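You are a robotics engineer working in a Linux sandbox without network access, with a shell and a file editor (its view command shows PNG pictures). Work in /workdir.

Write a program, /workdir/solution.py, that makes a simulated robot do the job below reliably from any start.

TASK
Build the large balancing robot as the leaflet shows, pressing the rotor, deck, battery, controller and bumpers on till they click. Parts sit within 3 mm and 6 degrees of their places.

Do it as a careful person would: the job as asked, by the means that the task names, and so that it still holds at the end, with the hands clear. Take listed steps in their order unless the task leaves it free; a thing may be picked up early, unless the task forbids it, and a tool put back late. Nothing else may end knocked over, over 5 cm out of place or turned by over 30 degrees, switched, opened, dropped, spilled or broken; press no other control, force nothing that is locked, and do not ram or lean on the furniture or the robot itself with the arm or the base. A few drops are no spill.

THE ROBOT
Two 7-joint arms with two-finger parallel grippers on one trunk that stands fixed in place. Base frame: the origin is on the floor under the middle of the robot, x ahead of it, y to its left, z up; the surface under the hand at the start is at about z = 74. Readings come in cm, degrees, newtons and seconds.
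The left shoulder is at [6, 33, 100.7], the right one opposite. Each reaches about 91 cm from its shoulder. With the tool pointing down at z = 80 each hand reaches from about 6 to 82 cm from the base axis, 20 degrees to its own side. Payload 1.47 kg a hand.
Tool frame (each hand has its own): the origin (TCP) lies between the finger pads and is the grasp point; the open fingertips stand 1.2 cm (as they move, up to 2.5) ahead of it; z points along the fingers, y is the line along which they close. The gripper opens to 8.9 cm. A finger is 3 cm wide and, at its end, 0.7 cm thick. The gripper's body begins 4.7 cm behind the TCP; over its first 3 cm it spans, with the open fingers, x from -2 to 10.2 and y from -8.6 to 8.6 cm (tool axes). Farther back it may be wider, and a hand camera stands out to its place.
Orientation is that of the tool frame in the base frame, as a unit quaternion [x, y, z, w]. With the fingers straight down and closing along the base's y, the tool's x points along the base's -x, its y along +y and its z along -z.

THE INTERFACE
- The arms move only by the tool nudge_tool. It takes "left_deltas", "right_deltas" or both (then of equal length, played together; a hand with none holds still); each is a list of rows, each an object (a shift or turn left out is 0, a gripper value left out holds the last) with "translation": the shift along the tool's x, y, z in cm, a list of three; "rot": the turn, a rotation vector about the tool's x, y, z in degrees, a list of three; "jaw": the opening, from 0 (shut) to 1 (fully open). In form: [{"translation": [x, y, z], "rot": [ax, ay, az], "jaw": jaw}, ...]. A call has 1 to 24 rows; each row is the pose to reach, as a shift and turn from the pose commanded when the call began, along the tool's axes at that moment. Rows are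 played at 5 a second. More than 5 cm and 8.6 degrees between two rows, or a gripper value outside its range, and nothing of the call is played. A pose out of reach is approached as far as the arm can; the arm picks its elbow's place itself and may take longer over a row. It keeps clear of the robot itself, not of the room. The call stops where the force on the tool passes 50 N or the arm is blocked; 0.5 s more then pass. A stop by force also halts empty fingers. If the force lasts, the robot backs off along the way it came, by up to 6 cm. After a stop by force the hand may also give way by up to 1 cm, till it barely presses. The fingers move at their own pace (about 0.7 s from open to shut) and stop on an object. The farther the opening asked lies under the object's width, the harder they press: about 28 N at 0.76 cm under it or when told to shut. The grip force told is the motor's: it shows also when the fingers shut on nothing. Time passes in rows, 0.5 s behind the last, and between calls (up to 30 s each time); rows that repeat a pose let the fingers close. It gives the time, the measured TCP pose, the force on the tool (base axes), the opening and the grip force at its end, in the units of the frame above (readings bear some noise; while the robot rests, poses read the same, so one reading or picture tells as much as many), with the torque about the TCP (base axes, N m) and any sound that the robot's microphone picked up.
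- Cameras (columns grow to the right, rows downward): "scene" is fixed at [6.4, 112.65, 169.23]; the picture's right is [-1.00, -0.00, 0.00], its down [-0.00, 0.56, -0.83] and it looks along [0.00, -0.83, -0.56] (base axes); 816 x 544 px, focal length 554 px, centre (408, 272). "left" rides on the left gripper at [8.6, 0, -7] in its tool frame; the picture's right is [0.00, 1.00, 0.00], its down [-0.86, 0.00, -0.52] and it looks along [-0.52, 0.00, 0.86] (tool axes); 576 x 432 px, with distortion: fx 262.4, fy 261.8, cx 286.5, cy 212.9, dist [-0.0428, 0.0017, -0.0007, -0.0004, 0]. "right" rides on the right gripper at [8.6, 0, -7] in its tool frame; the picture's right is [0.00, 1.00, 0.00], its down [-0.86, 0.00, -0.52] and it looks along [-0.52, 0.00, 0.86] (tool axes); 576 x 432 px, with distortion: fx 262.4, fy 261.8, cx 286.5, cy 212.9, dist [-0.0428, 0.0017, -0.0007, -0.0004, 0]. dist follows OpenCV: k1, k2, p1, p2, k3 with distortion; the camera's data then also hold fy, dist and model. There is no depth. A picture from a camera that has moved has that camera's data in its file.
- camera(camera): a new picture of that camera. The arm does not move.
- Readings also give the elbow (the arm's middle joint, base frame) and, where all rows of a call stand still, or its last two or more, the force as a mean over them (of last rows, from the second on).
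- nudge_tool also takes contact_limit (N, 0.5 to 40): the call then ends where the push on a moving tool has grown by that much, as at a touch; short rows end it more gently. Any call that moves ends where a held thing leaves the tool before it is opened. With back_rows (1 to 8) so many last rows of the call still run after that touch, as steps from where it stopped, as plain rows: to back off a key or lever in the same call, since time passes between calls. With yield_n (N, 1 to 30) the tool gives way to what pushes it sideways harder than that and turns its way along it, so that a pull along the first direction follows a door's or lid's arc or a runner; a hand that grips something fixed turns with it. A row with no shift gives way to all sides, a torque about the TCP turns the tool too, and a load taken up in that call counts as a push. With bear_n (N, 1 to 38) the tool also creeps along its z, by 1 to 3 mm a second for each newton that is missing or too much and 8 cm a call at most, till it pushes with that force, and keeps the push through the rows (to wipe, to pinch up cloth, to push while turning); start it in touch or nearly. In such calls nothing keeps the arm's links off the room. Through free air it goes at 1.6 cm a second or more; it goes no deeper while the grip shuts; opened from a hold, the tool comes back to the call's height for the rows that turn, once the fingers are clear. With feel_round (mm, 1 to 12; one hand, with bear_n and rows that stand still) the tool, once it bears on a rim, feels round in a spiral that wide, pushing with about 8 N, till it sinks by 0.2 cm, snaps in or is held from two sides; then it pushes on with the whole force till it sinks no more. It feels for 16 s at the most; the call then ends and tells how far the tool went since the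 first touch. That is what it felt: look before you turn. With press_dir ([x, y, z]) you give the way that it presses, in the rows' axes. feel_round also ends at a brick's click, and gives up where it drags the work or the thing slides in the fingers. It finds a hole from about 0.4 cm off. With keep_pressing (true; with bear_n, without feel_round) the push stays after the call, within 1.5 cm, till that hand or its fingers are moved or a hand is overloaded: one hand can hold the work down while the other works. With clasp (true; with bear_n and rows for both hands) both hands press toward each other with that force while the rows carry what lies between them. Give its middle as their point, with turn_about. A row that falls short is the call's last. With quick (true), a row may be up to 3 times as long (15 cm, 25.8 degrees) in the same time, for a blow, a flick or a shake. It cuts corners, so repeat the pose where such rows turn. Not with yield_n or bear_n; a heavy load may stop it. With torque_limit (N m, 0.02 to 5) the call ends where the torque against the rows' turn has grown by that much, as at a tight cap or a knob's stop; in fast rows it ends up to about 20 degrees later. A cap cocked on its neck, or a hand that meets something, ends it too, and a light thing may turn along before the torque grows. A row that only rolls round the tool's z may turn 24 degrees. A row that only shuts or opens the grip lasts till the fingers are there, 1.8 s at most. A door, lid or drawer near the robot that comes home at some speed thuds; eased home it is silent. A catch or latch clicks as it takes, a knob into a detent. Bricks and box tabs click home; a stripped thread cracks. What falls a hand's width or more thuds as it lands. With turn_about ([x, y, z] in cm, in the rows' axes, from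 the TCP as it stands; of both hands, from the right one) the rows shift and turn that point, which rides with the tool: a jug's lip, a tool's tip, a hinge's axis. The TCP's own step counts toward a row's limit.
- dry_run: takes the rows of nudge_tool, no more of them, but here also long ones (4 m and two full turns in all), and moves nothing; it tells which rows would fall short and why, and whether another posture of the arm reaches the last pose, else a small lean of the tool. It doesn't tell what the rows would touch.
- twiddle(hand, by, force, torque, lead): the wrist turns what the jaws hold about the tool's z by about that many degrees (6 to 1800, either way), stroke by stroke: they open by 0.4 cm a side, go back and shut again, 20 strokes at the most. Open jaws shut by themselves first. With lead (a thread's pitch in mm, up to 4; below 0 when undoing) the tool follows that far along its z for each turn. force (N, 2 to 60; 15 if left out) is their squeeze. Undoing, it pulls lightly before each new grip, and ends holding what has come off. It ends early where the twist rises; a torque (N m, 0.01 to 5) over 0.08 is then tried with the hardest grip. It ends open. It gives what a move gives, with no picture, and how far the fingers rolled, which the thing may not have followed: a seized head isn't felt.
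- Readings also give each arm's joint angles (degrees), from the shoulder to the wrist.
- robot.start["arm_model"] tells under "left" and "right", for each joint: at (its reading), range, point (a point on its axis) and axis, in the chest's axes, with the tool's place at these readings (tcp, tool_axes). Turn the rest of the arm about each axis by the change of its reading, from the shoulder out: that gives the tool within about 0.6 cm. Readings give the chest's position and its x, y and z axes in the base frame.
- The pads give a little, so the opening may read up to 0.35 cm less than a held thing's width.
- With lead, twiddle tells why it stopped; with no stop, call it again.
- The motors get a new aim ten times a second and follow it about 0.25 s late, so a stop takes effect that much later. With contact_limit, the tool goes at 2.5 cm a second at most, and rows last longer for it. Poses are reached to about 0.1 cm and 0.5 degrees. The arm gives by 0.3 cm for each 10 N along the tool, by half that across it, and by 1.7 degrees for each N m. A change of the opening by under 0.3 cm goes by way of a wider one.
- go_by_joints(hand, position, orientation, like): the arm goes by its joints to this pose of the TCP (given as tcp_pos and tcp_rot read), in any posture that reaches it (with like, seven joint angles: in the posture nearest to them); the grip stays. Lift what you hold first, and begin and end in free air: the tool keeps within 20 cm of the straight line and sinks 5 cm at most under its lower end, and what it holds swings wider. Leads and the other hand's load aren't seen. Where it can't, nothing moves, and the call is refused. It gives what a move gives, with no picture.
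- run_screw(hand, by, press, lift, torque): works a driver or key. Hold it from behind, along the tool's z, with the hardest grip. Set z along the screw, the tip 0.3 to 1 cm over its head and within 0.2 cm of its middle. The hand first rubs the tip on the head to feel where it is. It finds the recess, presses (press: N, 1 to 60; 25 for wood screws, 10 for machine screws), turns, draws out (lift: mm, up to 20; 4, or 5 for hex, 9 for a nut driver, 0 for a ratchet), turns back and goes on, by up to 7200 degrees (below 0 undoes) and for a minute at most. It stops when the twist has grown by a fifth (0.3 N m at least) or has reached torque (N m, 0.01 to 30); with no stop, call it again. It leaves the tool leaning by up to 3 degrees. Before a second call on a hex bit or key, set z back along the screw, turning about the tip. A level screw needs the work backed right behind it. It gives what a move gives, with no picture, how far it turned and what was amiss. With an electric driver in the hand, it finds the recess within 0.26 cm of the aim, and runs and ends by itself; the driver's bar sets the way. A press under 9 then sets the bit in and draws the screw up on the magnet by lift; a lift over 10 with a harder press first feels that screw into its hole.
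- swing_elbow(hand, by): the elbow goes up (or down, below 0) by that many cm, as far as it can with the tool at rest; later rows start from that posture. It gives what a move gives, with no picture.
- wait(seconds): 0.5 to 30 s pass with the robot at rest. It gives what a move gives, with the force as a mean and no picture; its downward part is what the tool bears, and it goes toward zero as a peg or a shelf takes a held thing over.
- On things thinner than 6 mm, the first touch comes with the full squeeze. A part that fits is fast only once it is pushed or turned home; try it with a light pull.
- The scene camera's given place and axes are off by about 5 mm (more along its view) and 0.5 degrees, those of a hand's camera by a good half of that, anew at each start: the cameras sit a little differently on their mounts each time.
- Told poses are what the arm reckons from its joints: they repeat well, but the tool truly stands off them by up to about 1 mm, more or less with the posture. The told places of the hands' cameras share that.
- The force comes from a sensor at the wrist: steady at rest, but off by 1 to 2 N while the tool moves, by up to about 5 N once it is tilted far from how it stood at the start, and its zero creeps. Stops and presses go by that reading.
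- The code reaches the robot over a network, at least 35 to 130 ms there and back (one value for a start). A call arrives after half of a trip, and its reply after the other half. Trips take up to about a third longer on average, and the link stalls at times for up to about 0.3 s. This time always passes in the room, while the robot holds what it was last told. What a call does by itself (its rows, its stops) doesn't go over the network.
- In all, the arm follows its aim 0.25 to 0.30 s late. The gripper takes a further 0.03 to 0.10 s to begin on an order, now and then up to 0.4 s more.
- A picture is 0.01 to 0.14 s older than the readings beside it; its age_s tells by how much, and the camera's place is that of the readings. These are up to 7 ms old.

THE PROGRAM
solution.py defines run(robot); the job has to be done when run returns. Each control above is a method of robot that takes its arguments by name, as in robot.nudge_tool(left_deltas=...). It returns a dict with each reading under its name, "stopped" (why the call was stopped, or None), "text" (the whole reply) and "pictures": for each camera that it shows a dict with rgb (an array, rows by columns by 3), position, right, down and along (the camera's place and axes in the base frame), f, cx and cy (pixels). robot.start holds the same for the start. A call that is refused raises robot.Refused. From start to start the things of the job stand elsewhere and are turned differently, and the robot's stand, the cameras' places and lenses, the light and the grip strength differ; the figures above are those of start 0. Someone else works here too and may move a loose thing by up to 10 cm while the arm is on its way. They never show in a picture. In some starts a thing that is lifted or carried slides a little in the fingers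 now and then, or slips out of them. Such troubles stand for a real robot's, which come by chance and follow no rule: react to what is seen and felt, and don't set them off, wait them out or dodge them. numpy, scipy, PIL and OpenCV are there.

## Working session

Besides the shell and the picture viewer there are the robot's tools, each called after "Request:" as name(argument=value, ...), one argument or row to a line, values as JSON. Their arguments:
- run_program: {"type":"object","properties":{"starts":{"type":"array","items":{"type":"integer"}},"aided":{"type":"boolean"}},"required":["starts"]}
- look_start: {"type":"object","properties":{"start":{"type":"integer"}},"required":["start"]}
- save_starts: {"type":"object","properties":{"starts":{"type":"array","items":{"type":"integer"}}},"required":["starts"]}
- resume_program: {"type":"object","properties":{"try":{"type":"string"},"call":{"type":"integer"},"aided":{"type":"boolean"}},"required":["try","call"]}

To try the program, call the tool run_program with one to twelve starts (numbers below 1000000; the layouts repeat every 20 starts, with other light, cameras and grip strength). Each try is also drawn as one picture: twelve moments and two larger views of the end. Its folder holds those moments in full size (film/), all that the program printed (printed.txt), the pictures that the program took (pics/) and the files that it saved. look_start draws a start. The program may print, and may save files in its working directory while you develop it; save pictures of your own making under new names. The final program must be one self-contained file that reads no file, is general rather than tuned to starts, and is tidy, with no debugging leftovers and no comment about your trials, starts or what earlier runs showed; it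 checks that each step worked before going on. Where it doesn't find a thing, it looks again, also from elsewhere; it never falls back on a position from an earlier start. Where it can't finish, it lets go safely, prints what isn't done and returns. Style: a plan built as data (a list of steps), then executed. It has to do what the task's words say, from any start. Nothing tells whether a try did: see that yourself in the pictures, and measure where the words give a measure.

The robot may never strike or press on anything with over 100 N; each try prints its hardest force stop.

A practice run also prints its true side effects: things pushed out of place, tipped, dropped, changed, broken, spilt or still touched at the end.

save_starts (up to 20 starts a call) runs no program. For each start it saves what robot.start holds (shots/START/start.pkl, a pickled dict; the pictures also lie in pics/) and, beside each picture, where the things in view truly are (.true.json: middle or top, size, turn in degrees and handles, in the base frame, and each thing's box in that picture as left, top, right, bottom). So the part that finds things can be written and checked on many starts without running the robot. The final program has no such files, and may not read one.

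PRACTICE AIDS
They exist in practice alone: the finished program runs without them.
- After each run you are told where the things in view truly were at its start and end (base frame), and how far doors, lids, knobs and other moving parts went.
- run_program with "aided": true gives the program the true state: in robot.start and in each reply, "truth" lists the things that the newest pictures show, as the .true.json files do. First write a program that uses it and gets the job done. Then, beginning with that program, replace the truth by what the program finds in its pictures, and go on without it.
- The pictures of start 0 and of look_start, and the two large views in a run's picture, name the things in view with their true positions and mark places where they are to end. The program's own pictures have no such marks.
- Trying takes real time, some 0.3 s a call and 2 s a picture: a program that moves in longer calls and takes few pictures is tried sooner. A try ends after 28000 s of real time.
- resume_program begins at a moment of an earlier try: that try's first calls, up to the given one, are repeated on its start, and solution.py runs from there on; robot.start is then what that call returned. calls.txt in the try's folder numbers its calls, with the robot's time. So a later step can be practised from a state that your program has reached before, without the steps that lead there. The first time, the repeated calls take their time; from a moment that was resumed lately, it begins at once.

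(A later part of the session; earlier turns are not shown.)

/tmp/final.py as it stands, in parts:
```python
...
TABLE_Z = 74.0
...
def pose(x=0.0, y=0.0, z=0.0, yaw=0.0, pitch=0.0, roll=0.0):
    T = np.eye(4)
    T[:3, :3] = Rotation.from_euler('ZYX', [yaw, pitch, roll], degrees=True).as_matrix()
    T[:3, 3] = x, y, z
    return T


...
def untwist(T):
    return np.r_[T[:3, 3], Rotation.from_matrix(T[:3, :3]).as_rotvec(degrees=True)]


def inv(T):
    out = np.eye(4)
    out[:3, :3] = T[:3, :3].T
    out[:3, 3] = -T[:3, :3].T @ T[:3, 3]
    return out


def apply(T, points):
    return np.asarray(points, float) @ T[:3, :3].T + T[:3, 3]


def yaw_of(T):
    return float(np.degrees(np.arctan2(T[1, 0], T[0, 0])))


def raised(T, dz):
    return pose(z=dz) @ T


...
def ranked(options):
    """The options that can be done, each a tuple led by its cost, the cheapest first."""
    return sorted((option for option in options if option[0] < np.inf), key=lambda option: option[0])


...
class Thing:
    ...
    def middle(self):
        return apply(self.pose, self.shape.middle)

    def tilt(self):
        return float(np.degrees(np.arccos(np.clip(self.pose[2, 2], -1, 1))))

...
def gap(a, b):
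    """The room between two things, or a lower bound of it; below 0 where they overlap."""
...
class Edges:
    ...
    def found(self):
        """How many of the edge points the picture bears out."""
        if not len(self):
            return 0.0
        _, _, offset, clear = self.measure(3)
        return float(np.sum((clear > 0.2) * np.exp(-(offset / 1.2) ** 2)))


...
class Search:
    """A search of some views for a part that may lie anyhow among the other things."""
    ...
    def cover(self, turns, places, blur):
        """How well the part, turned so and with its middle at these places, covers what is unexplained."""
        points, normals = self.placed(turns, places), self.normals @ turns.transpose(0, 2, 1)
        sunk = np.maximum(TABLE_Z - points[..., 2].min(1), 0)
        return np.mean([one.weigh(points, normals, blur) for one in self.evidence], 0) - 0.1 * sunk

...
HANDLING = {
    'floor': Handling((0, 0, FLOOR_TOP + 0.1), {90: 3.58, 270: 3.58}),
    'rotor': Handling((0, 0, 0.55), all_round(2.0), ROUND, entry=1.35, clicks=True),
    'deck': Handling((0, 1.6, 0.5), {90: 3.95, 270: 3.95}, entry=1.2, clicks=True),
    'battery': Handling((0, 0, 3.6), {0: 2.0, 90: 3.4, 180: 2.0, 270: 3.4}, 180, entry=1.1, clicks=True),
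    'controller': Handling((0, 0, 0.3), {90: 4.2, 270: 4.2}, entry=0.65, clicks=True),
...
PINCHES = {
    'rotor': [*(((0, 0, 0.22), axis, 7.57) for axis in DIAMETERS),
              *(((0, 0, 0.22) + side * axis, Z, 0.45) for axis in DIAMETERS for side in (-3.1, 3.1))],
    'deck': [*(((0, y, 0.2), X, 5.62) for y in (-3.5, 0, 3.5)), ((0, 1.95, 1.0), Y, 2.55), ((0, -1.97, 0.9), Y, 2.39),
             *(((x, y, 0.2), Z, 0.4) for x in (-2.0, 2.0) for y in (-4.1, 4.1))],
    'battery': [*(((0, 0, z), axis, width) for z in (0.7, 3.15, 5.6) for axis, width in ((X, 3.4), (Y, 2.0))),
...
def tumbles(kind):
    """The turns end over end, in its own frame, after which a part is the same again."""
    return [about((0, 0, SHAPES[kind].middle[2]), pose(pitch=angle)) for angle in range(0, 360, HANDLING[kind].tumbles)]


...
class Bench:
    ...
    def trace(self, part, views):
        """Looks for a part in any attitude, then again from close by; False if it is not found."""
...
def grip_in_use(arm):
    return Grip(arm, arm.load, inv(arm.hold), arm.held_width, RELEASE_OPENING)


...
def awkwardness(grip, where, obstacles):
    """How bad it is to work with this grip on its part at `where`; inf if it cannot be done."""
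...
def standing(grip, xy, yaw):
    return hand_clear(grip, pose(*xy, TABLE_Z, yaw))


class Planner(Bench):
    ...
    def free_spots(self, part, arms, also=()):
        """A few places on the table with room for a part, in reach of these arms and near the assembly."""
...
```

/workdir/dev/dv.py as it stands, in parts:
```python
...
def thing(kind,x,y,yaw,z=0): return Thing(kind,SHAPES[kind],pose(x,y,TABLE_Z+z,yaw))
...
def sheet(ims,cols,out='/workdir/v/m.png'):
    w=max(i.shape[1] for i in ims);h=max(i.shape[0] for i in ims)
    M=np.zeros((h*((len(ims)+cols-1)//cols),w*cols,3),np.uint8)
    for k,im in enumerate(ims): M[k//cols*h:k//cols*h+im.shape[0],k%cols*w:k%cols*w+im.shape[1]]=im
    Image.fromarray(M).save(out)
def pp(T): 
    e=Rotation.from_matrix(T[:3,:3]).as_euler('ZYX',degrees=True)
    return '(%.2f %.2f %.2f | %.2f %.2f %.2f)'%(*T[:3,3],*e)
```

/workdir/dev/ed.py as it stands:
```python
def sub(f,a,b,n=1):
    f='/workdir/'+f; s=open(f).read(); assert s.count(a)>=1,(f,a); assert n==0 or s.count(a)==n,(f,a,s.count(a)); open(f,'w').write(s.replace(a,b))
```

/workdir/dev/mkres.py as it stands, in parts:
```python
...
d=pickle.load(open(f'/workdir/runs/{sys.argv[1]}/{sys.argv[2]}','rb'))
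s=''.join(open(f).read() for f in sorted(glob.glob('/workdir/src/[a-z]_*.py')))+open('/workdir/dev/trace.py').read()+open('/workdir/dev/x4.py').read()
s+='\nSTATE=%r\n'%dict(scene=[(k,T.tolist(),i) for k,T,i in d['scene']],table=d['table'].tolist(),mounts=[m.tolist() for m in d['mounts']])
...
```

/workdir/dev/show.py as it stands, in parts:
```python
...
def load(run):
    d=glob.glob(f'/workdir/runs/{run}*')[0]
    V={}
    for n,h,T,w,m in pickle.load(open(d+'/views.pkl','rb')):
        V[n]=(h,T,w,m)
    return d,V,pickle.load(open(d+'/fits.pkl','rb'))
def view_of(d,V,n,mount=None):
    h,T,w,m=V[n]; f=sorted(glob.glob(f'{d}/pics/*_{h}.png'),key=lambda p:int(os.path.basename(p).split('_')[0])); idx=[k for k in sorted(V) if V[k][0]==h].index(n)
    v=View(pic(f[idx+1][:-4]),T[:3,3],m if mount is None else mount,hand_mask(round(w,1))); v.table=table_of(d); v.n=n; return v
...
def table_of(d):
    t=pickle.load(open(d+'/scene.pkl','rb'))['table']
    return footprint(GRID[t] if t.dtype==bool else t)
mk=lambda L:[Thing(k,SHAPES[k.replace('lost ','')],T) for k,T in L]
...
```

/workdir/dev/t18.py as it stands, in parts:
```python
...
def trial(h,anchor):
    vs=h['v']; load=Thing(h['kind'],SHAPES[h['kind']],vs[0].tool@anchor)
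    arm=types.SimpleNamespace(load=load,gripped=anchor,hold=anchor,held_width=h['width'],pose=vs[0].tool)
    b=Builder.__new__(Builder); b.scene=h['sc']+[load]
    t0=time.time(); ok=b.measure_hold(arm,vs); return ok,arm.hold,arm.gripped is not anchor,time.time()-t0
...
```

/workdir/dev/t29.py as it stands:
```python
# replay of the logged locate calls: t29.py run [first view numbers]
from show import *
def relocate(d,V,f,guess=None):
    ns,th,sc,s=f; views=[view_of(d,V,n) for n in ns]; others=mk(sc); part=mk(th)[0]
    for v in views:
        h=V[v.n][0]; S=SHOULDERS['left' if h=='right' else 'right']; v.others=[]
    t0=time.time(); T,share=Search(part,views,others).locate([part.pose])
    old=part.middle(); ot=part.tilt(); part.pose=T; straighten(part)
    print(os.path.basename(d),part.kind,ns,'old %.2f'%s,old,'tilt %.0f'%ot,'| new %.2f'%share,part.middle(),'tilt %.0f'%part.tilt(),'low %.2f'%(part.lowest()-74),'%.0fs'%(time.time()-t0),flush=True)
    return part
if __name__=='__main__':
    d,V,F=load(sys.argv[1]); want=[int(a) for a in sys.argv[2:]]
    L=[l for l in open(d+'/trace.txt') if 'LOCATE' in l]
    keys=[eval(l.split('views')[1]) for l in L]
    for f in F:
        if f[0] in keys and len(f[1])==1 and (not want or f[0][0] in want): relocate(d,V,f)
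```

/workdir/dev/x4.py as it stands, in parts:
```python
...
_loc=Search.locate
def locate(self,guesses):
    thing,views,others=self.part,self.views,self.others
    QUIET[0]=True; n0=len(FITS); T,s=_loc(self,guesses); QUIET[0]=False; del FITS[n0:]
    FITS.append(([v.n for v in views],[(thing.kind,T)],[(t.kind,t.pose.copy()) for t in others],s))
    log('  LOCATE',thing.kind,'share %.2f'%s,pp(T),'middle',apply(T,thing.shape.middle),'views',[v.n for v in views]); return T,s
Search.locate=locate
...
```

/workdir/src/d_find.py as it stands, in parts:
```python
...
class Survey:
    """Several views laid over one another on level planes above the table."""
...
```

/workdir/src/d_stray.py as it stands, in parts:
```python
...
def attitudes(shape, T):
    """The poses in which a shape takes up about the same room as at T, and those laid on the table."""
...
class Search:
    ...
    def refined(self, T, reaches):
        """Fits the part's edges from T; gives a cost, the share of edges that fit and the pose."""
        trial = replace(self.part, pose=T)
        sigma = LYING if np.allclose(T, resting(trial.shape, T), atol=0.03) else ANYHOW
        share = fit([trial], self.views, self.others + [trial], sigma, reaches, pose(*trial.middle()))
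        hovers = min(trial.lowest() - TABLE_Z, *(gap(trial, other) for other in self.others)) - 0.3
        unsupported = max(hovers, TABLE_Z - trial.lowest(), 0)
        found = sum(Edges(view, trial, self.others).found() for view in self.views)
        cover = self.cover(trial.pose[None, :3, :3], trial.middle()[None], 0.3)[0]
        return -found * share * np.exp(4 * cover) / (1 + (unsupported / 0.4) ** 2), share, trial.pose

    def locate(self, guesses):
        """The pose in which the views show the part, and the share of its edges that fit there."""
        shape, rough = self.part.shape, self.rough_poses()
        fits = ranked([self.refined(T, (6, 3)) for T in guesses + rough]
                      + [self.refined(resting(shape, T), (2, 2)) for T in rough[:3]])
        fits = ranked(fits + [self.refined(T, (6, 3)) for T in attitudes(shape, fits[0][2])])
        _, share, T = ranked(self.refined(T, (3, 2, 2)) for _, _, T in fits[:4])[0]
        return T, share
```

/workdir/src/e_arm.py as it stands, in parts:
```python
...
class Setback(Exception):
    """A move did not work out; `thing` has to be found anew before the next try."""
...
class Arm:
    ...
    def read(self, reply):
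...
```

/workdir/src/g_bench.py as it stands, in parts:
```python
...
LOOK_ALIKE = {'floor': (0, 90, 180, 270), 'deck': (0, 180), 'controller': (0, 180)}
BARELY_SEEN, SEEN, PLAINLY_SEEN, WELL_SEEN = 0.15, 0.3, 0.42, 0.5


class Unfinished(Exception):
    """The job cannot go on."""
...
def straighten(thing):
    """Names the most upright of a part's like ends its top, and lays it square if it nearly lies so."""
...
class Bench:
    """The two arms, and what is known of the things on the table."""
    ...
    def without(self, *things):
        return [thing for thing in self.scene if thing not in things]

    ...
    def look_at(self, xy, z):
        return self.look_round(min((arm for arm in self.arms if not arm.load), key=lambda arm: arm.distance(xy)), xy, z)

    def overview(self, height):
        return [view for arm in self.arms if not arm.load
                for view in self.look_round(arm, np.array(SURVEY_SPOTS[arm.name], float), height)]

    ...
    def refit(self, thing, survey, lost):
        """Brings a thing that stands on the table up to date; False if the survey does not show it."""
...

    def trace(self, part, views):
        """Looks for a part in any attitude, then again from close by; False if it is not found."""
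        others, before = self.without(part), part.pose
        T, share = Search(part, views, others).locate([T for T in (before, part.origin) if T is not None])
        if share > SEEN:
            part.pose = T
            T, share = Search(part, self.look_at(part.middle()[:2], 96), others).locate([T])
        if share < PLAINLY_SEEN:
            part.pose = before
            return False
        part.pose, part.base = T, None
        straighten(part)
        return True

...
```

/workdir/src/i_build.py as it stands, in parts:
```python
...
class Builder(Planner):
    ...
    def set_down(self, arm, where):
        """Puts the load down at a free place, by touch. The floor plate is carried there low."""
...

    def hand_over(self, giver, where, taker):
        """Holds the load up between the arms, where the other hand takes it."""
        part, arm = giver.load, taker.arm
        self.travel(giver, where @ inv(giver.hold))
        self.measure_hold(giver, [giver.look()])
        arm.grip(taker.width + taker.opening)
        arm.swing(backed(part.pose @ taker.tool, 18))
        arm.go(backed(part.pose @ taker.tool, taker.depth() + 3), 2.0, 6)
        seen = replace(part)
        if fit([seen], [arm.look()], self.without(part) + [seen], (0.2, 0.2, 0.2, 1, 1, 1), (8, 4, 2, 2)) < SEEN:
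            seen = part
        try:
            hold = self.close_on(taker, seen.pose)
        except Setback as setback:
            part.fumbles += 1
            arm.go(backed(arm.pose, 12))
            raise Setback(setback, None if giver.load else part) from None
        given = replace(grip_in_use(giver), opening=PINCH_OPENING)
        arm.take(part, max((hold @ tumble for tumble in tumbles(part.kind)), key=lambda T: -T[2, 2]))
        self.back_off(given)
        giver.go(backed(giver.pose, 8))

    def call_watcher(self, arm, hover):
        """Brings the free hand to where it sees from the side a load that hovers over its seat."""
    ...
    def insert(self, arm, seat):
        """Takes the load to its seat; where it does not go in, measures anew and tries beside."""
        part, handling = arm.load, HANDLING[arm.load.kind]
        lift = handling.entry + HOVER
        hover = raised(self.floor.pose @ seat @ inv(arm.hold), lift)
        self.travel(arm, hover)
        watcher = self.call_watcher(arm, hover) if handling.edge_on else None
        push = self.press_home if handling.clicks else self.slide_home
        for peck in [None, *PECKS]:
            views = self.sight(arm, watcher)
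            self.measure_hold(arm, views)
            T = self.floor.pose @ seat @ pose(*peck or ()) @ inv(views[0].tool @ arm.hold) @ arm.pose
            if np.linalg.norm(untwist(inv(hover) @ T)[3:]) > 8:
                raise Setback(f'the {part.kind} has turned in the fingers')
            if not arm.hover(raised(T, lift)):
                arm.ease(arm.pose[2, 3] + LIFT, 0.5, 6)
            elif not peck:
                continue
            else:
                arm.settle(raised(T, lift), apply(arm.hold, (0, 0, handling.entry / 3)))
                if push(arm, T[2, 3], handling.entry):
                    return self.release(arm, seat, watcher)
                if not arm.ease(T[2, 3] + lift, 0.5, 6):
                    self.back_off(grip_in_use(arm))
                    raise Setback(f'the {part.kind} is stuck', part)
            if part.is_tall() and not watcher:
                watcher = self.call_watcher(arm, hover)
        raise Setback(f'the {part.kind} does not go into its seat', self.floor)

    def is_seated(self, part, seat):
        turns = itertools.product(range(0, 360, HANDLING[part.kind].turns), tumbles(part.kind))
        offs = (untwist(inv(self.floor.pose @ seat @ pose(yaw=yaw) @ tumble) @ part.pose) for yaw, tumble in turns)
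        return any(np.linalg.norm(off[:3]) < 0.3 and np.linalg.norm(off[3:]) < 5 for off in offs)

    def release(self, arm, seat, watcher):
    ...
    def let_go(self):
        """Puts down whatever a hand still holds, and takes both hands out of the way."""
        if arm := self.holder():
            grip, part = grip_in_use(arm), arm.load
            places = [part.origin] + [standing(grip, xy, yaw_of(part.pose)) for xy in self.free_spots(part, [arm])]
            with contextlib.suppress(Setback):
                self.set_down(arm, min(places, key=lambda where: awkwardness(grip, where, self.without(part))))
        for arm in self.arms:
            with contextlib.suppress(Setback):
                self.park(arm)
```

View /workdir/runs/033_start233/film.png

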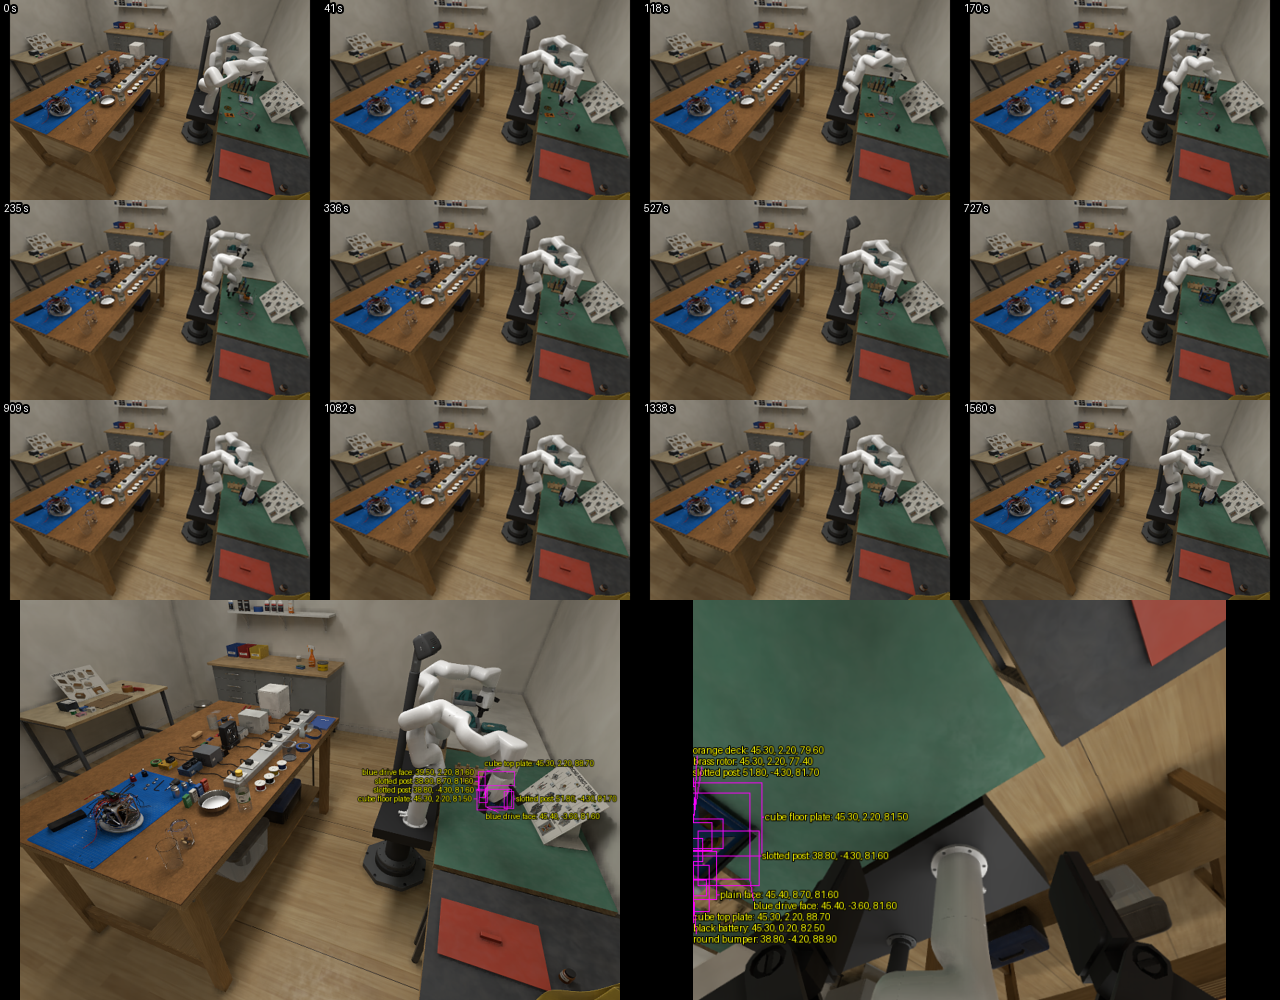

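```bash
cd /workdir; sed -n '556,563p;597,630p' runs/033_start233/trace.txt | cut -c1-200; cd dev; python - <<'E'
from show import *
d,V,F=load('033_start233'); ims=[]
ns=[n for n in sorted(V) if 430<=n<=470]; print(ns)
for n in ns[:14]:
    v=view_of(d,V,n); im=np.ascontiguousarray(cv2.resize(np.clip(v.image*1.2,0,255).astype(np.uint8)[::-1,::-1],None,fx=0.8,fy=0.8)); cv2.putText(im,str(n),(3,14),0,0.5,(255,255,255)); ims.append(im)
sheet(ims,4)
E
```

```text
== MOVE bumper right from (18.96 -33.60 74.00 | -97.19 0.00 0.00) grip (0.00 1.02 3.04 | 90.00 24.00 180.00) w 2.19 spot (29.75 2.25 74.00 | 180.00 0.00 0.00) real 2018
  #400 r t=810 joints -> [21.46, -33.92, 93.38] [-18 -43  11 156   6  90  -5] Fz 0.4 w 2.92
  #401 r t=811 n=3 [0. 0. 0.] jaw 3.8 -> [21.48, -33.92, 93.39] F [0.6, 0.0, 0.4] w 3.83
  #402 r t=817 n=8 [ 5.22  0.   11.73] {'lim': 6} -> [21.48, -33.91, 80.56] F [0.4, 0.3, 0.5] w 3.83
  #403 r look
     fit bumper x1 v1 share 0.18 (19.17 -33.36 74.00 | -97.19 0.00 0.00) moved [-0.26  0.18  0.   -0.   -0.   -0.  ]
!!  Setback the bumper is not where it was
  #404 r t=819 n=5 [ -5.26  -0.01 -11.71] -> [21.47, -33.86, 93.34] F [0.4, 0.0, -0.1] w 3.83
== MOVE bumper right from (19.87 -33.40 74.00 | -133.15 0.00 0.00) grip (-0.28 0.16 2.80 | 150.00 15.00 180.00) w 2.19 spot (29.75 0.15 74.00 | 120.00 0.00 0.00) real 2117
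  #429 r t=869 joints -> [21.19, -32.98, 93.22] [  5 -55   0 162  -3  87 -11] Fz 0.1 w 8.87
  #430 r t=871 n=3 [0. 0. 0.] jaw 3.2 -> [21.22, -32.98, 93.24] F [0.8, -0.1, 0.5] w 3.17
  #431 r t=876 n=8 [ 3.21  0.   11.98] {'lim': 6} -> [21.2, -33.02, 80.94] F [0.3, 0.0, 0.4] w 3.17
  #432 r look
     fit bumper x1 v1 share 0.37 (19.78 -33.42 74.00 | -133.15 0.00 0.00) moved [ 0.07 -0.05 -0.    0.    0.   -0.  ]
  #433 r t=878 n=3 [-0.09 -0.01  1.53] {'lim': 6} -> [20.76, -33.14, 79.48] F [0.5, 0.2, 0.0] w 3.17
  #434 r t=880 n=4 [ 0.   -0.    2.14] {'lim': 5} -> [20.27, -33.31, 77.4] F [0.4, 0.2, 0.6] w 3.17
  #435 r t=882 n=6 [0.  0.  0.6] {'lim': 4} -> [20.12, -33.34, 76.83] F [0.2, -0.2, 0.2] w 3.17
  #436 r t=883 n=3 [0. 0. 0.] jaw 0.0 -> [20.13, -33.34, 76.84] F [1.0, 0.5, 0.8] w 2.16
  #437 r t=885 n=7 [-0.79  0.   -2.94] {'lim': 15} -> [20.13, -33.32, 79.87] F [0.5, 0.0, 0.0] w 2.16
  #438 r t=887 n=6 [ -4.23   0.01 -15.95] -> [20.06, -33.28, 96.31] F [0.9, 0.4, 0.0] w 2.16
  #439 r t=890 joints -> [29.71, -0.19, 96.33] [ 22 -22  26 141  26  51 122] Fz -0.1 w 2.16
  #440 r look
     hold True 0.1s shares [0.82 0.82]  vs gripped [ 0.02  0.01 -0.03 -0.   -0.01  0.  ] foot [ 0.02  0.01 -0.03]
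  #441 r t=896 n=20 [ 4.78 -0.01 17.91] {'lim': 6} -> [29.72, -0.21, 84.6] F [0.7, 0.0, 0.0] w 0.0 heard: thud, thud stopped in row 14 (right hand): the held thing left the tool; the commanded pose is
!!  Setback the bumper left the fingers
  #442 r t=897 n=4 [-2.26  0.01 -8.41] -> [29.74, -0.21, 93.36] F [0.4, -0.1, 0.6] w 0.0
  #443 r t=900 joints -> [32.01, -52.06, 106.02] [-35 -31  -1 130   0  81   0] Fz 0.2 w 0.0
  #444 l t=904 joints -> [29.69, 0.08, 104.01] [ 52 -14   2 120   0  75 135] Fz 0.6 w 8.87
  #445 l look
  #446 l t=907 joints -> [29.69, 0.09, 104.09] [ 54 -14   0 120   0  74  45] Fz 0.0 w 8.87
  #447 l look
  #448 l t=909 joints -> [29.73, 0.11, 104.0] [ 54 -14   0 120   0  74 -45] Fz 0.5 w 8.87
  #449 l look
  #450 l t=912 joints -> [29.69, 0.11, 103.99] [  54  -14    0  120    0   74 -135] Fz 0.3 w 8.87
  #451 l look
  found floor share 0.78 (45.25 2.23 74.02 | 179.79 -0.01 0.01) scores [1]
  found face rack share 0.91 (35.16 28.96 73.91 | -87.92 -0.01 0.08) scores [1]
  found post rack share 0.91 (38.28 15.58 73.98 | -97.62 0.00 0.00) scores [1]
  found leaflet share 0.96 (63.83 -7.86 74.02 | -81.20 0.01 0.01) scores [1]
  LOCATE bumper share 0.29 (39.17 -1.59 78.79 | 0.53 46.15 32.53) middle [39.61 -1.96 79.2 ] views [445, 447, 449, 451]
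  #452 l t=931 joints -> [31.96, 52.07, 106.03] [-35 -31  -1 130   0  81   0] Fz 0.1 w 8.87
  #453 r t=934 joints -> [47.06, -23.98, 107.0] [  11  -12    2  112    0   79 -135] Fz 0.0 w 0.0
[432, 440, 445, 447, 449, 451, 455, 457, 459, 461, 464, 466, 468, 470]
```

View /workdir/v/m.png

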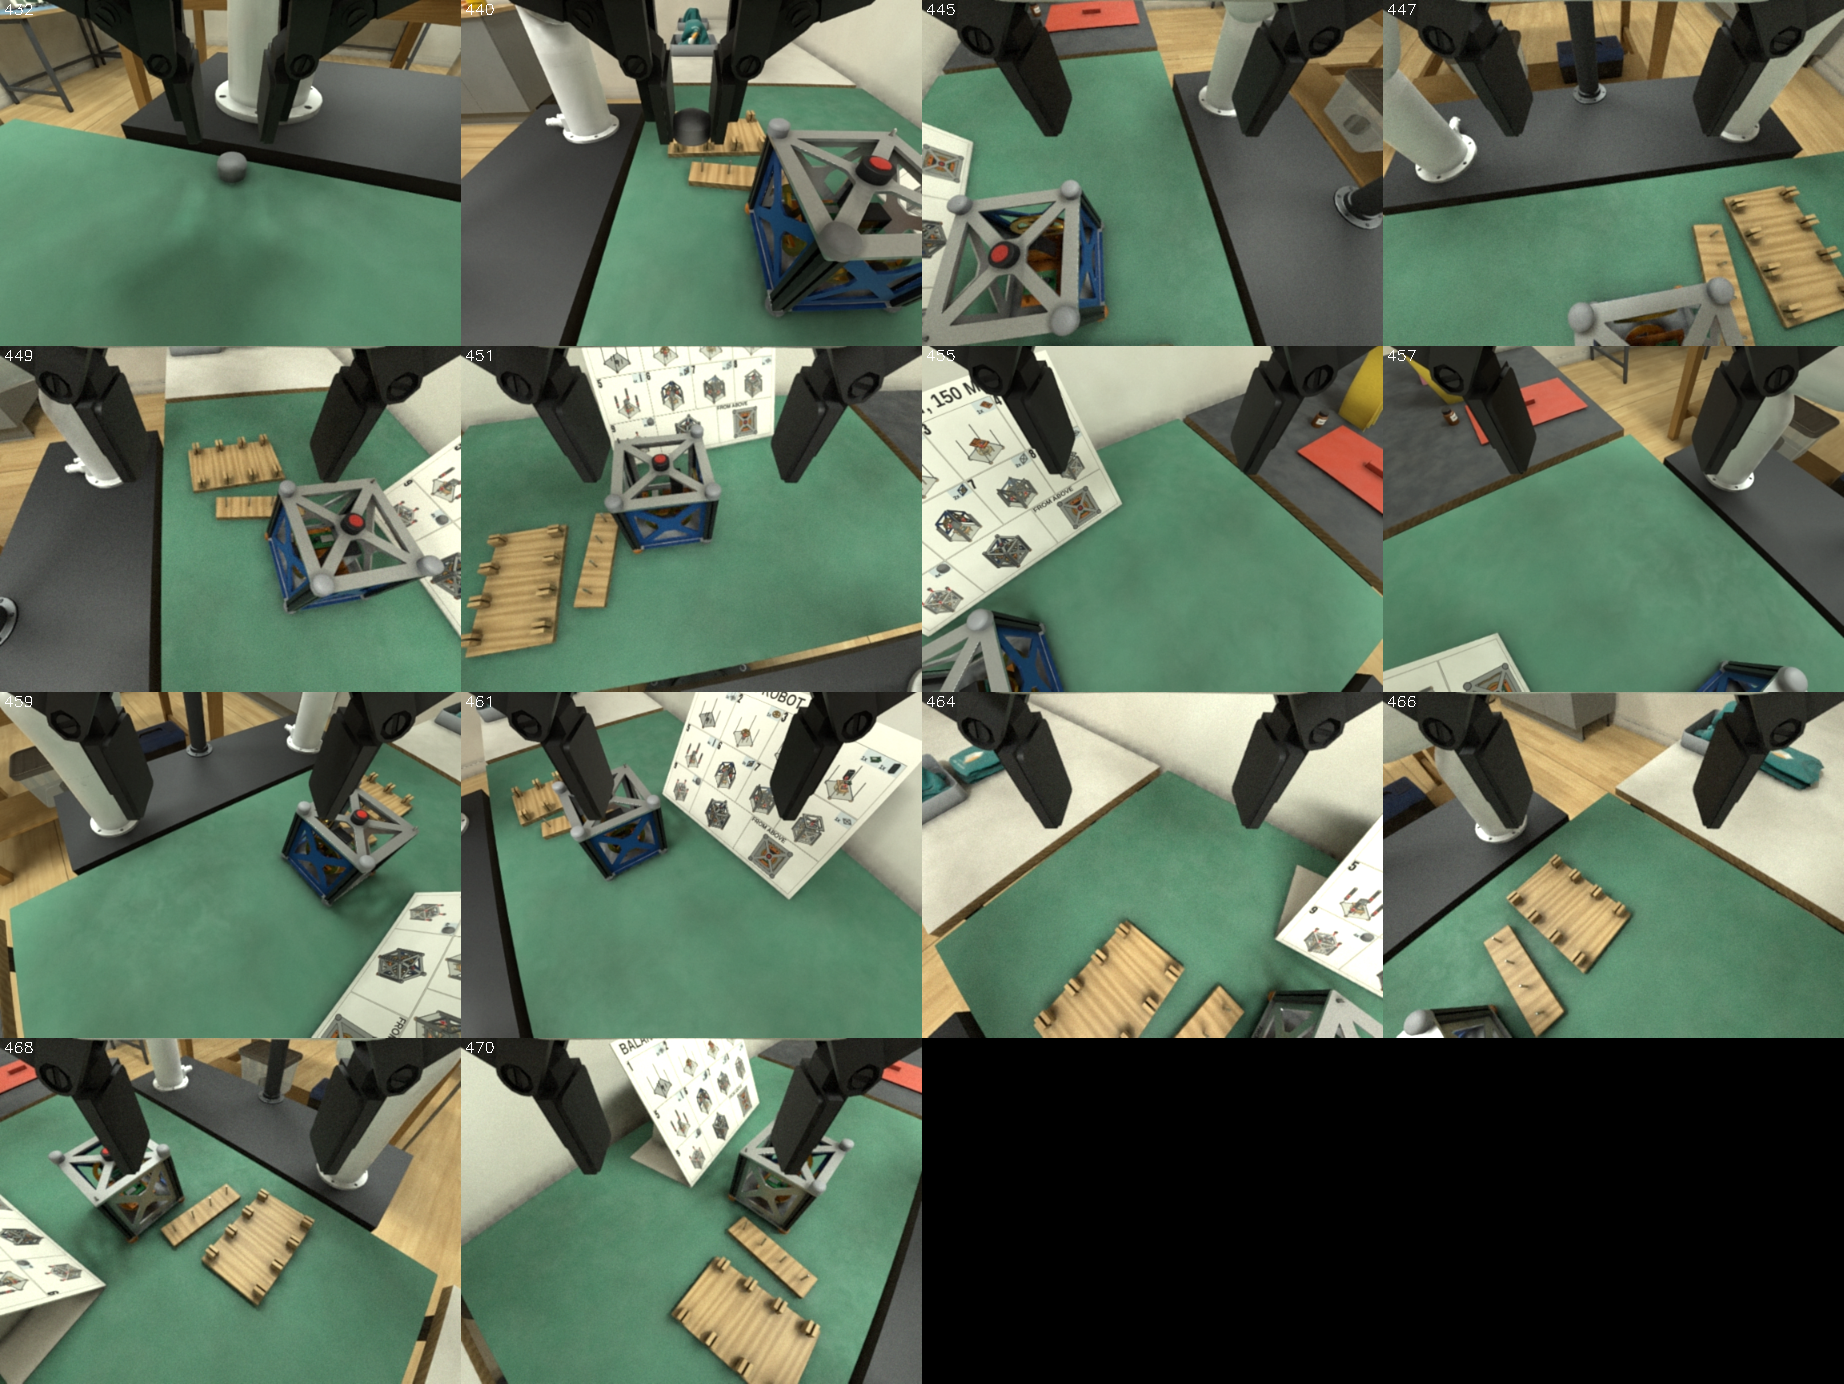

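```bash
cd /workdir/dev; cat > t30.py <<'E'
# cover score of the logged finds
from show import *
for run in sys.argv[1:]:
    d,V,F=load(run); keys=[eval(l.split('views')[1]) for l in open(d+'/trace.txt') if 'LOCATE' in l]; out=[]
    for f in F:
        if f[0] in keys and len(f[1])==1 and f[3]>0.3 and len(f[0])==4:
            views=[view_of(d,V,n) for n in f[0]]; part=mk(f[1])[0]; others=mk(f[2]); S=Search(part,views,others)
            c=S.cover(part.pose[None,:3,:3],part.middle()[None],0.3)[0]
            out.append('%s#%d s%.2f c%.3f g%.1f z%.0f'%(part.kind[:5],f[0][0],f[3],c,min(gap(part,o) for o in others),part.middle()[2]))
    print(run,' | '.join(out),flush=True)
E
export OMP_NUM_THREADS=1; (timeout 100 python t30.py 033_start233 033_start221 033_start228 031_start207 021_start44 > /tmp/a.log 2>&1 &); timeout 100 python t30.py 033_start231 033_start236 033_start238 033_start235 033_start239 027_start31 021_start47 ; cat /tmp/a.log
```

```text
033_start231 rotor#61 s0.91 c0.276 g4.6 z75 | rotor#69 s0.80 c0.275 g4.6 z75 | deck#115 s0.63 c0.061 g5.0 z75 | deck#123 s0.69 c0.093 g5.0 z75 | plain#667 s0.74 c0.070 g0.0 z81 | plain#675 s0.70 c0.077 g-0.0 z81
033_start236 contr#120 s0.94 c0.213 g-0.2 z81 | contr#128 s0.90 c0.230 g-0.2 z81 | post#247 s0.99 c0.013 g-0.2 z82 | post#255 s0.96 c0.033 g-0.2 z82 | plain#376 s0.49 c0.061 g-0.0 z82 | plain#384 s0.46 c0.056 g-0.0 z82 | bumpe#501 s0.87 c0.227 g5.0 z75 | bumpe#509 s0.80 c0.227 g5.0 z75
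033_start238 plain#358 s0.60 c0.097 g-0.1 z82 | plain#366 s0.69 c0.107 g-0.1 z82
033_start235 deck#66 s0.87 c0.272 g-0.0 z75 | deck#74 s0.90 c0.270 g-0.1 z75
033_start239 contr#142 s0.67 c0.207 g5.0 z75 | contr#150 s0.66 c0.248 g5.0 z75
027_start31 bumpe#73 s0.89 c0.225 g0.4 z75 | bumpe#81 s0.89 c0.240 g0.3 z75 | drive#338 s0.71 c0.076 g-0.1 z81 | drive#346 s0.69 c0.070 g-0.0 z81 | plain#418 s0.70 c0.054 g0.0 z83 | plain#426 s0.67 c0.056 g0.0 z83
021_start47 rotor#43 s0.90 c0.266 g5.0 z75 | rotor#51 s0.85 c0.257 g5.0 z75 | contr#141 s0.83 c0.231 g0.0 z75 | contr#149 s0.82 c0.221 g0.0 z75 | post#214 s0.80 c0.054 g0.6 z80 | post#222 s0.81 c0.057 g0.6 z80 | post#287 s0.71 c0.159 g-0.0 z75 | post#295 s0.81 c0.197 g0.0 z75 | plain#420 s0.67 c0.068 g0.0 z81 | plain#428 s0.68 c0.070 g-0.0 z81 | plain#480 s0.60 c0.058 g0.2 z80 | plain#488 s0.68 c0.069 g0.2 z80 | top#552 s0.82 c0.275 g0.4 z89 | top#560 s0.77 c0.221 g0.3 z89 | bumpe#604 s0.77 c0.215 g4.0 z75 | bumpe#612 s0.78 c0.218 g4.0 z75 | bumpe#655 s0.81 c0.212 g4.5 z75 | bumpe#663 s0.81 c0.214 g4.5 z75 | bumpe#704 s0.85 c0.207 g-0.1 z75 | bumpe#712 s0.86 c0.227 g-0.1 z75 | bumpe#756 s0.73 c0.206 g5.0 z74 | bumpe#764 s0.71 c0.219 g5.0 z75
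033_start233 bumpe#407 s0.61 c0.220 g5.0 z75 | bumpe#415 s0.58 c0.200 g5.0 z75 | bumpe#472 s0.48 c0.073 g-0.1 z76 | bumpe#506 s0.54 c0.026 g-0.4 z80 | bumpe#514 s0.49 c0.040 g-0.1 z81 | bumpe#522 s0.46 c0.030 g-0.1 z81 | bumpe#536 s0.44 c0.034 g-0.2 z81 | bumpe#544 s0.58 c0.033 g-0.1 z81 | bumpe#558 s0.32 c0.040 g-0.4 z81 | bumpe#566 s0.36 c0.036 g-0.5 z80 | bumpe#592 s0.46 c0.029 g-0.5 z88 | bumpe#600 s0.75 c0.020 g-0.5 z88 | bumpe#608 s0.53 c0.004 g-0.3 z87 | bumpe#626 s0.79 c0.017 g-0.4 z88 | bumpe#634 s0.52 c0.003 g-0.5 z87 | bumpe#642 s0.80 c0.017 g-0.5 z87 | bumpe#650 s0.56 c0.006 g-0.5 z87
033_start221 deck#102 s0.90 c0.258 g4.6 z75 | deck#110 s0.87 c0.264 g4.7 z75 | bumpe#553 s0.81 c0.176 g5.0 z75 | bumpe#561 s0.88 c0.242 g5.0 z75
033_start228 deck#103 s0.89 c0.270 g3.6 z75 | deck#111 s0.87 c0.269 g3.6 z75 | bumpe#457 s0.65 c0.016 g5.0 z75 | bumpe#465 s0.61 c0.076 g5.0 z75
031_start207 drive#225 s0.79 c0.097 g-0.1 z81 | drive#233 s0.78 c0.091 g-0.1 z81 | bumpe#568 s0.74 c0.216 g5.0 z75 | bumpe#576 s0.72 c0.232 g5.0 z75
```

```bash
cd /workdir; grep -n "== MOVE\|!!\|LOCATE\|REFUSED\|SLID" runs/033_start231/trace.txt | sed -n '/MOVE deck/,/MOVE battery/p' | cut -c1-200; for s in 236 238; do grep -B4 -A0 "does not seem" runs/033_start$s/trace.txt | cut -c1-170; done
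```

```text
144:== MOVE deck right from (25.16 -15.53 74.01 | 114.83 -0.00 -0.00) grip (-0.00 1.60 2.90 | -90.00 0.00 180.00) w 3.95 seat (0.00 0.04 4.80 | 0.00 0.00 0.00) real 775
159:!!  Setback the deck left the fingers
180:  LOCATE deck share 0.63 (18.03 -11.22 75.55 | 109.29 -0.00 -180.00) middle [ 18.03 -11.22  74.78] views [115, 117, 119, 121]
189:  LOCATE deck share 0.69 (17.84 -11.22 75.55 | 110.35 -0.00 -179.99) middle [ 17.84 -11.22  74.77] views [123, 125, 127, 129]
190:== MOVE deck right from (17.84 -11.22 75.55 | 110.35 0.00 180.00) grip (0.00 -3.50 -0.77 | 90.00 0.00 0.00) w 5.62 pass (44.00 -0.78 108.00 | -0.00 -75.00 -90.00) real 912
218:== MOVE deck left from (44.00 -0.65 108.12 | 2.14 -75.61 -92.37) grip (-0.00 1.60 2.96 | 90.00 0.01 180.00) w 3.79 seat (0.00 0.04 4.80 | 0.00 0.00 0.00) real 1005
229:     hold True 0.5s shares [0.37 0.51] SLID vs gripped [-0.6   0.03  0.97  0.   14.18 -0.  ] foot [0.17 0.03 1.27]
230:!!  Setback the deck has turned in the fingers
231:== MOVE deck left from (47.50 0.46 79.45 | -161.61 -0.12 14.42) grip (-0.03 2.42 3.75 | 90.00 14.19 180.00) w 3.79 seat (0.00 0.04 4.80 | 0.00 0.00 0.00) real 1046
263:     hold True 0.7s shares [0.52 0.62] SLID vs gripped [-0.3   0.01 -0.05 -0.    7.49  0.  ] foot [0.26 0.01 0.1 ]
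274:     hold True 0.6s shares [0.46 0.62] SLID vs gripped [  1.06  -0.    -0.71  -0.   -22.57   0.01] foot [-0.51 -0.   -1.49]
275:!!  Setback the deck has turned in the fingers
276:== MOVE deck left from (47.29 0.63 81.89 | -161.64 -0.28 -22.73) grip (-0.03 1.63 2.86 | 90.01 -0.88 -180.00) w 3.79 seat (0.00 0.04 4.80 | 0.00 0.00 0.00) real 1235
281:     hold True 1.6s shares [0.42 0.63] SLID vs gripped [-0.58  0.01  0.69 -0.   15.99  0.  ] foot [0.26 0.01 1.04]
282:!!  Setback the deck has turned in the fingers
283:== MOVE deck left from (47.49 0.48 93.32 | -161.62 -0.20 15.82) grip (-0.03 2.37 3.37 | 90.01 15.11 -179.99) w 3.79 seat (0.00 0.04 4.80 | 0.00 0.00 0.00) real 1249
301:     hold True 0.5s shares [0.53 0.59] SLID vs gripped [-0.23 -0.    0.31  0.    7.18 -0.  ] foot [ 0.27 -0.    0.46]
312:     hold True 0.5s shares [0.46 0.6 ] SLID vs gripped [ 0.22  0.   -0.24 -0.   -6.58  0.  ] foot [-0.27  0.   -0.4 ]
402:!!  Setback the deck does not go into its seat
425:== MOVE deck left from (30.91 51.12 102.06 | -53.78 -0.15 15.61) grip (-0.03 2.42 3.41 | 89.99 15.54 -180.00) w 3.79 seat (0.00 0.04 4.80 | 0.00 0.00 0.00) real 1809
430:     hold True 0.7s shares [0.49 0.58] SLID vs gripped [-0.07  0.01  0.04  0.    2.   -0.  ] foot [0.07 0.01 0.09]
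552:!!  Setback the deck does not go into its seat
574:== MOVE deck left from (30.94 51.12 101.97 | -53.76 -0.19 17.48) grip (-0.03 2.51 3.44 | 90.01 17.66 -179.99) w 3.79 spot (28.70 -5.45 74.00 | -30.00 0.00 0.00) real 2327
578:     hold True 0.5s shares [0.51 0.7 ] SLID vs gripped [ 0.11 -0.02 -0.09  0.   -2.69  0.  ] foot [-0.07 -0.02 -0.16]
584:== MOVE deck right from (28.68 -5.42 74.00 | -29.94 0.00 0.00) grip (0.00 1.60 2.90 | 90.00 0.00 180.00) w 3.95 seat (0.00 0.04 4.80 | 0.00 0.00 0.00) real 2374
593:!!  Setback the deck lies otherwise than was thought
594:== MOVE deck right from (28.78 -5.35 73.95 | 149.82 -0.00 -0.01) grip (-0.00 1.60 2.90 | -90.00 0.00 180.00) w 3.95 seat (0.00 0.04 4.80 | 0.00 0.00 0.00) real 2388
621:== MOVE battery right from (43.12 -20.81 73.99 | -8.31 -0.00 -0.00) grip (0.00 -0.00 6.10 | -0.00 0.00 180.00) w 2.0 seat (0.00 2.00 5.30 | 180.00 0.00 0.00) real 2451
  #243 l t=498 n=6 [ 0.   0.  -8.3] -> [30.23, 3.06, 94.14] F [0.1, 0.0, -0.1] w 2.43
  #244 l look
     fit floor x9 v1 share 0.84 (36.55 9.67 73.93 | 0.95 -0.04 0.11) moved [-0.   -0.04 -0.07  0.11 -0.04 -0.05]
     fit post x1 v1 share 0.85 (30.20 3.07 74.93 | 0.92 0.21 0.18) moved [ 0.04  0.   -0.57  0.06  0.25 -0.03]
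!!  Setback the post does not seem to sit in its seat
--
     fit floor x13 v1 share 0.65 (36.57 9.73 73.92 | 1.01 -0.16 -0.17) moved [-0.02 -0.01 -0.08 -0.17 -0.16  0.03]
  #372 r look
     fit floor x13 v1 share 0.76 (36.69 9.70 73.94 | 1.11 0.06 -0.20) moved [ 0.12 -0.04  0.01 -0.03  0.22  0.1 ]
     fit plain face x1 v2 share 0.57 (30.34 9.74 75.41 | 92.16 -0.03 -0.99) moved [ 0.12 -0.27 -0.08 -0.83 -0.21  1.15]
!!  Setback the plain face does not seem to sit in its seat
     fit floor x13 v1 share 0.62 (46.35 17.85 74.02 | 82.68 0.12 0.14) moved [ 0.04 -0.04  0.02  0.14  0.12  0.01]
  #354 r look
     fit floor x13 v1 share 0.77 (46.39 17.75 73.91 | 83.37 0.29 -0.02) moved [-0.09 -0.05 -0.11 -0.16  0.17  0.69]
     fit plain face x1 v2 share 0.62 (53.21 17.07 75.46 | 83.86 -0.41 -1.33) moved [ 0.1  -0.39 -0.12 -1.46 -0.54  1.17]
!!  Setback the plain face does not seem to sit in its seat
```

```bash
cd /workdir; cp -r src src_old_0520; python - <<'E'
import sys; sys.path.insert(0,'dev')
from ed import sub
# doubtful finds
sub('src/d_stray.py','''        """Fits the part's edges from T; gives a cost, the share of edges that fit and the pose."""''','''        """Fits the part's edges from T; gives a cost, the pose, the share of edges that fit and the cover."""''')
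sub('src/d_stray.py','''(1 + (unsupported / 0.4) ** 2), share, trial.pose
''','''(1 + (unsupported / 0.4) ** 2), trial.pose, share, cover
''')
sub('src/d_stray.py','''        """The pose in which the views show the part, and the share of its edges that fit there."""''','''        """The pose in which the views show the part, the share of its edges that fit there, and its cover."""''')
sub('src/d_stray.py','''attitudes(shape, fits[0][2])])
        _, share, T = ranked(self.refined(T, (3, 2, 2)) for _, _, T in fits[:4])[0]
        return T, share
''','''attitudes(shape, fits[0][1])])
        return ranked(self.refined(T, (3, 2, 2)) for _, T, _, _ in fits[:4])[0][1:]
''')
s=open('src/g_bench.py').read()
i=s.index('    def trace(self, part, views):')
s=s[:i]+'''    def trace(self, part, views, guesses, least_cover):
        """Looks for a part in any attitude, then again from close by; False if it is not found."""
        others = self.without(part)
        T, share, cover = Search(part, views, others).locate(guesses)
        guesses.append(T)
        if share < SEEN or cover < least_cover:
            return False
        part.pose, part.base = T, None
        part.pose, share, _ = Search(part, self.look_at(part.middle()[:2], 96), others).locate([T])
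        straighten(part)
        return share > PLAINLY_SEEN

    def find_again(self, thing):
        """Looks for a thing that is not where it was: first round that place, then everywhere."""
        guesses = [T for T in (thing.pose, thing.origin) if T is not None]
        looks = [(lambda: self.look_at(thing.middle()[:2], 104), STANDS_OUT),
                 (lambda: self.overview(107), -np.inf), (lambda: self.overview(98), -np.inf)]
        for look, least_cover in looks:
            survey = Survey(look())
            for other in self.without(thing):
                if other.base is None and other.tilt() < 1 and abs(other.pose[2, 3] - TABLE_Z) < 0.3:
                    self.refit(other, survey, thing)
            if (self.trace(thing, survey.views, guesses, least_cover) if thing.kind in PINCHES
                    else self.refit(thing, survey, thing)):
                return
        raise Unfinished(f'the {thing.kind} is not to be found again')
'''
s=s.replace("BARELY_SEEN, SEEN, PLAINLY_SEEN, WELL_SEEN = 0.15, 0.3, 0.42, 0.5\n","BARELY_SEEN, SEEN, PLAINLY_SEEN, WELL_SEEN = 0.15, 0.3, 0.42, 0.5  # shares of a thing's edges\nSTANDS_OUT = 0.045  # the cover of a part that is no mere likeness in the other things\n")
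open('src/g_bench.py','w').write(s)
# seating by the middle
sub('src/i_build.py','''        turns = itertools.product(range(0, 360, HANDLING[part.kind].turns), tumbles(part.kind))
        offs = (untwist(inv(self.floor.pose @ seat @ pose(yaw=yaw) @ tumble) @ part.pose) for yaw, tumble in turns)
        return any(np.linalg.norm(off[:3]) < 0.3 and np.linalg.norm(off[3:]) < 5 for off in offs)
''','''        """Whether a part is in this seat, as far as a picture tells; it cannot be lower than the seat."""
        T = self.floor.pose @ seat
        x, y, z = part.middle() - apply(T, part.shape.middle)
        turns = itertools.product(range(0, 360, HANDLING[part.kind].turns), tumbles(part.kind))
        angle = min(np.linalg.norm(untwist(inv(T @ pose(yaw=yaw) @ tumble) @ part.pose)[3:]) for yaw, tumble in turns)
        return np.linalg.norm([x, y, max(z, 0)]) < 0.38 and angle < 5
''')
# put aside
sub('src/i_build.py','''                watcher = self.call_watcher(arm, hover)
        raise Setback(f'the {part.kind} does not go into its seat', self.floor)
''','''                watcher = self.call_watcher(arm, hover)
        if handling.clicks:
            self.put_aside(arm)
        raise Setback(f'the {part.kind} does not go into its seat', self.floor)
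''')
sub('src/i_build.py','''            grip, part = grip_in_use(arm), arm.load
            places = [part.origin] + [standing(grip, xy, yaw_of(part.pose)) for xy in self.free_spots(part, [arm])]
            with contextlib.suppress(Setback):
                self.set_down(arm, min(places, key=lambda where: awkwardness(grip, where, self.without(part))))
''','''            with contextlib.suppress(Setback):
                self.put_aside(arm)
''')
sub('src/i_build.py','''    def hand_over(self, giver, where, taker):
''','''    def put_aside(self, arm):
        """Puts the load back where it came from, or else at a free place."""
        grip, part = grip_in_use(arm), arm.load
        spots = itertools.product(self.free_spots(part, [arm]), range(0, 360, 45))
        places = [part.origin] + [standing(grip, xy, yaw_of(part.pose) + turn) for xy, turn in spots]
        self.set_down(arm, next((T for T in places if awkwardness(grip, T, self.without(part)) < np.inf), places[-1]))

    def hand_over(self, giver, where, taker):
''')
sub('dev/x4.py','T,s=_loc(self,guesses);','T,s,c=_loc(self,guesses);')
sub('dev/x4.py',"'views',[v.n for v in views]); return T,s","'cover %.3f'%c,'views',[v.n for v in views]); return T,s,c")
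sub('dev/t29.py','T,share=Search','T,share,c=Search')
E
cat > dev/t31.py <<'E'
# offline find_again on recorded views: t31.py run firstview
from show import *
d,V,F=load(sys.argv[1]); n0=int(sys.argv[2]); f=[f for f in F if f[0] and f[0][0]==n0 and len(f[0])>=4 and len(f[1])==1][-1]
b=Bench.__new__(Bench); part=mk(f[1])[0]; b.scene=mk(f[2])+[part]; b.table=table_of(d); part.pose=raised(part.pose,float(sys.argv[3]))
for t in b.scene[1:-1]:
    if t.pose[2,3]>74.5: t.base=b.scene[0] if np.linalg.norm(t.pose[:2,3]-b.scene[0].pose[:2,3])<10 else min((r for r in b.scene if 'rack' in r.kind),key=lambda r:gap(r,t))
ns=[n for n in sorted(V) if n>=n0]
def take(k,what):
    out=[view_of(d,V,ns.pop(0)) for _ in range(k)]; print(' ',what,[v.n for v in out],flush=True); return out
b.look_at=lambda xy,z:take(4,'look %s %d'%(xy.round(1),z)); b.overview=lambda z:take(8,'overview %d'%z)
try: b.find_again(part); print(part.kind,pp(part.pose),part.middle())
except Unfinished as e: print(e)
E
cd dev; export OMP_NUM_THREADS=1; (python t31.py 033_start221 553 10 > /tmp/a.log 2>&1; python t31.py 033_start236 376 0 >> /tmp/a.log 2>&1 ) & python mock.py 3 5; python t31.py 033_start233 445 0; wait; cat /tmp/a.log
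```

```text
3 calls 369
5 calls 335
  look [39.6 -2. ] 104 [445, 447, 449, 451]
  look [39.9 -2.3] 96 [455, 457, 459, 461]
  overview 107 [464, 466, 468, 470, 472, 474, 476, 478]
  look [45.3  9.2] 96 [480, 482, 484, 486]
  overview 98 [489, 491, 493, 495, 498, 500, 502, 504]
  look [45.6  9.6] 96 [506, 508, 510, 512]
the bumper is not to be found again
  look [ 80.7 -13.1] 104 [553, 555, 557, 559]
  look [ 80.7 -13.1] 96 [561, 563, 565, 567]
bumper (80.70 -13.10 75.42 | 156.12 0.00 180.00) [ 80.699 -13.099  74.713]
  look [30.1  9.6] 104 [376, 378, 380, 382]
  look [30.1  9.6] 96 [384, 386, 388, 390]
plain face (30.12 9.64 75.57 | 90.97 -0.01 -0.34) [30.088  9.639 81.62 ]
```

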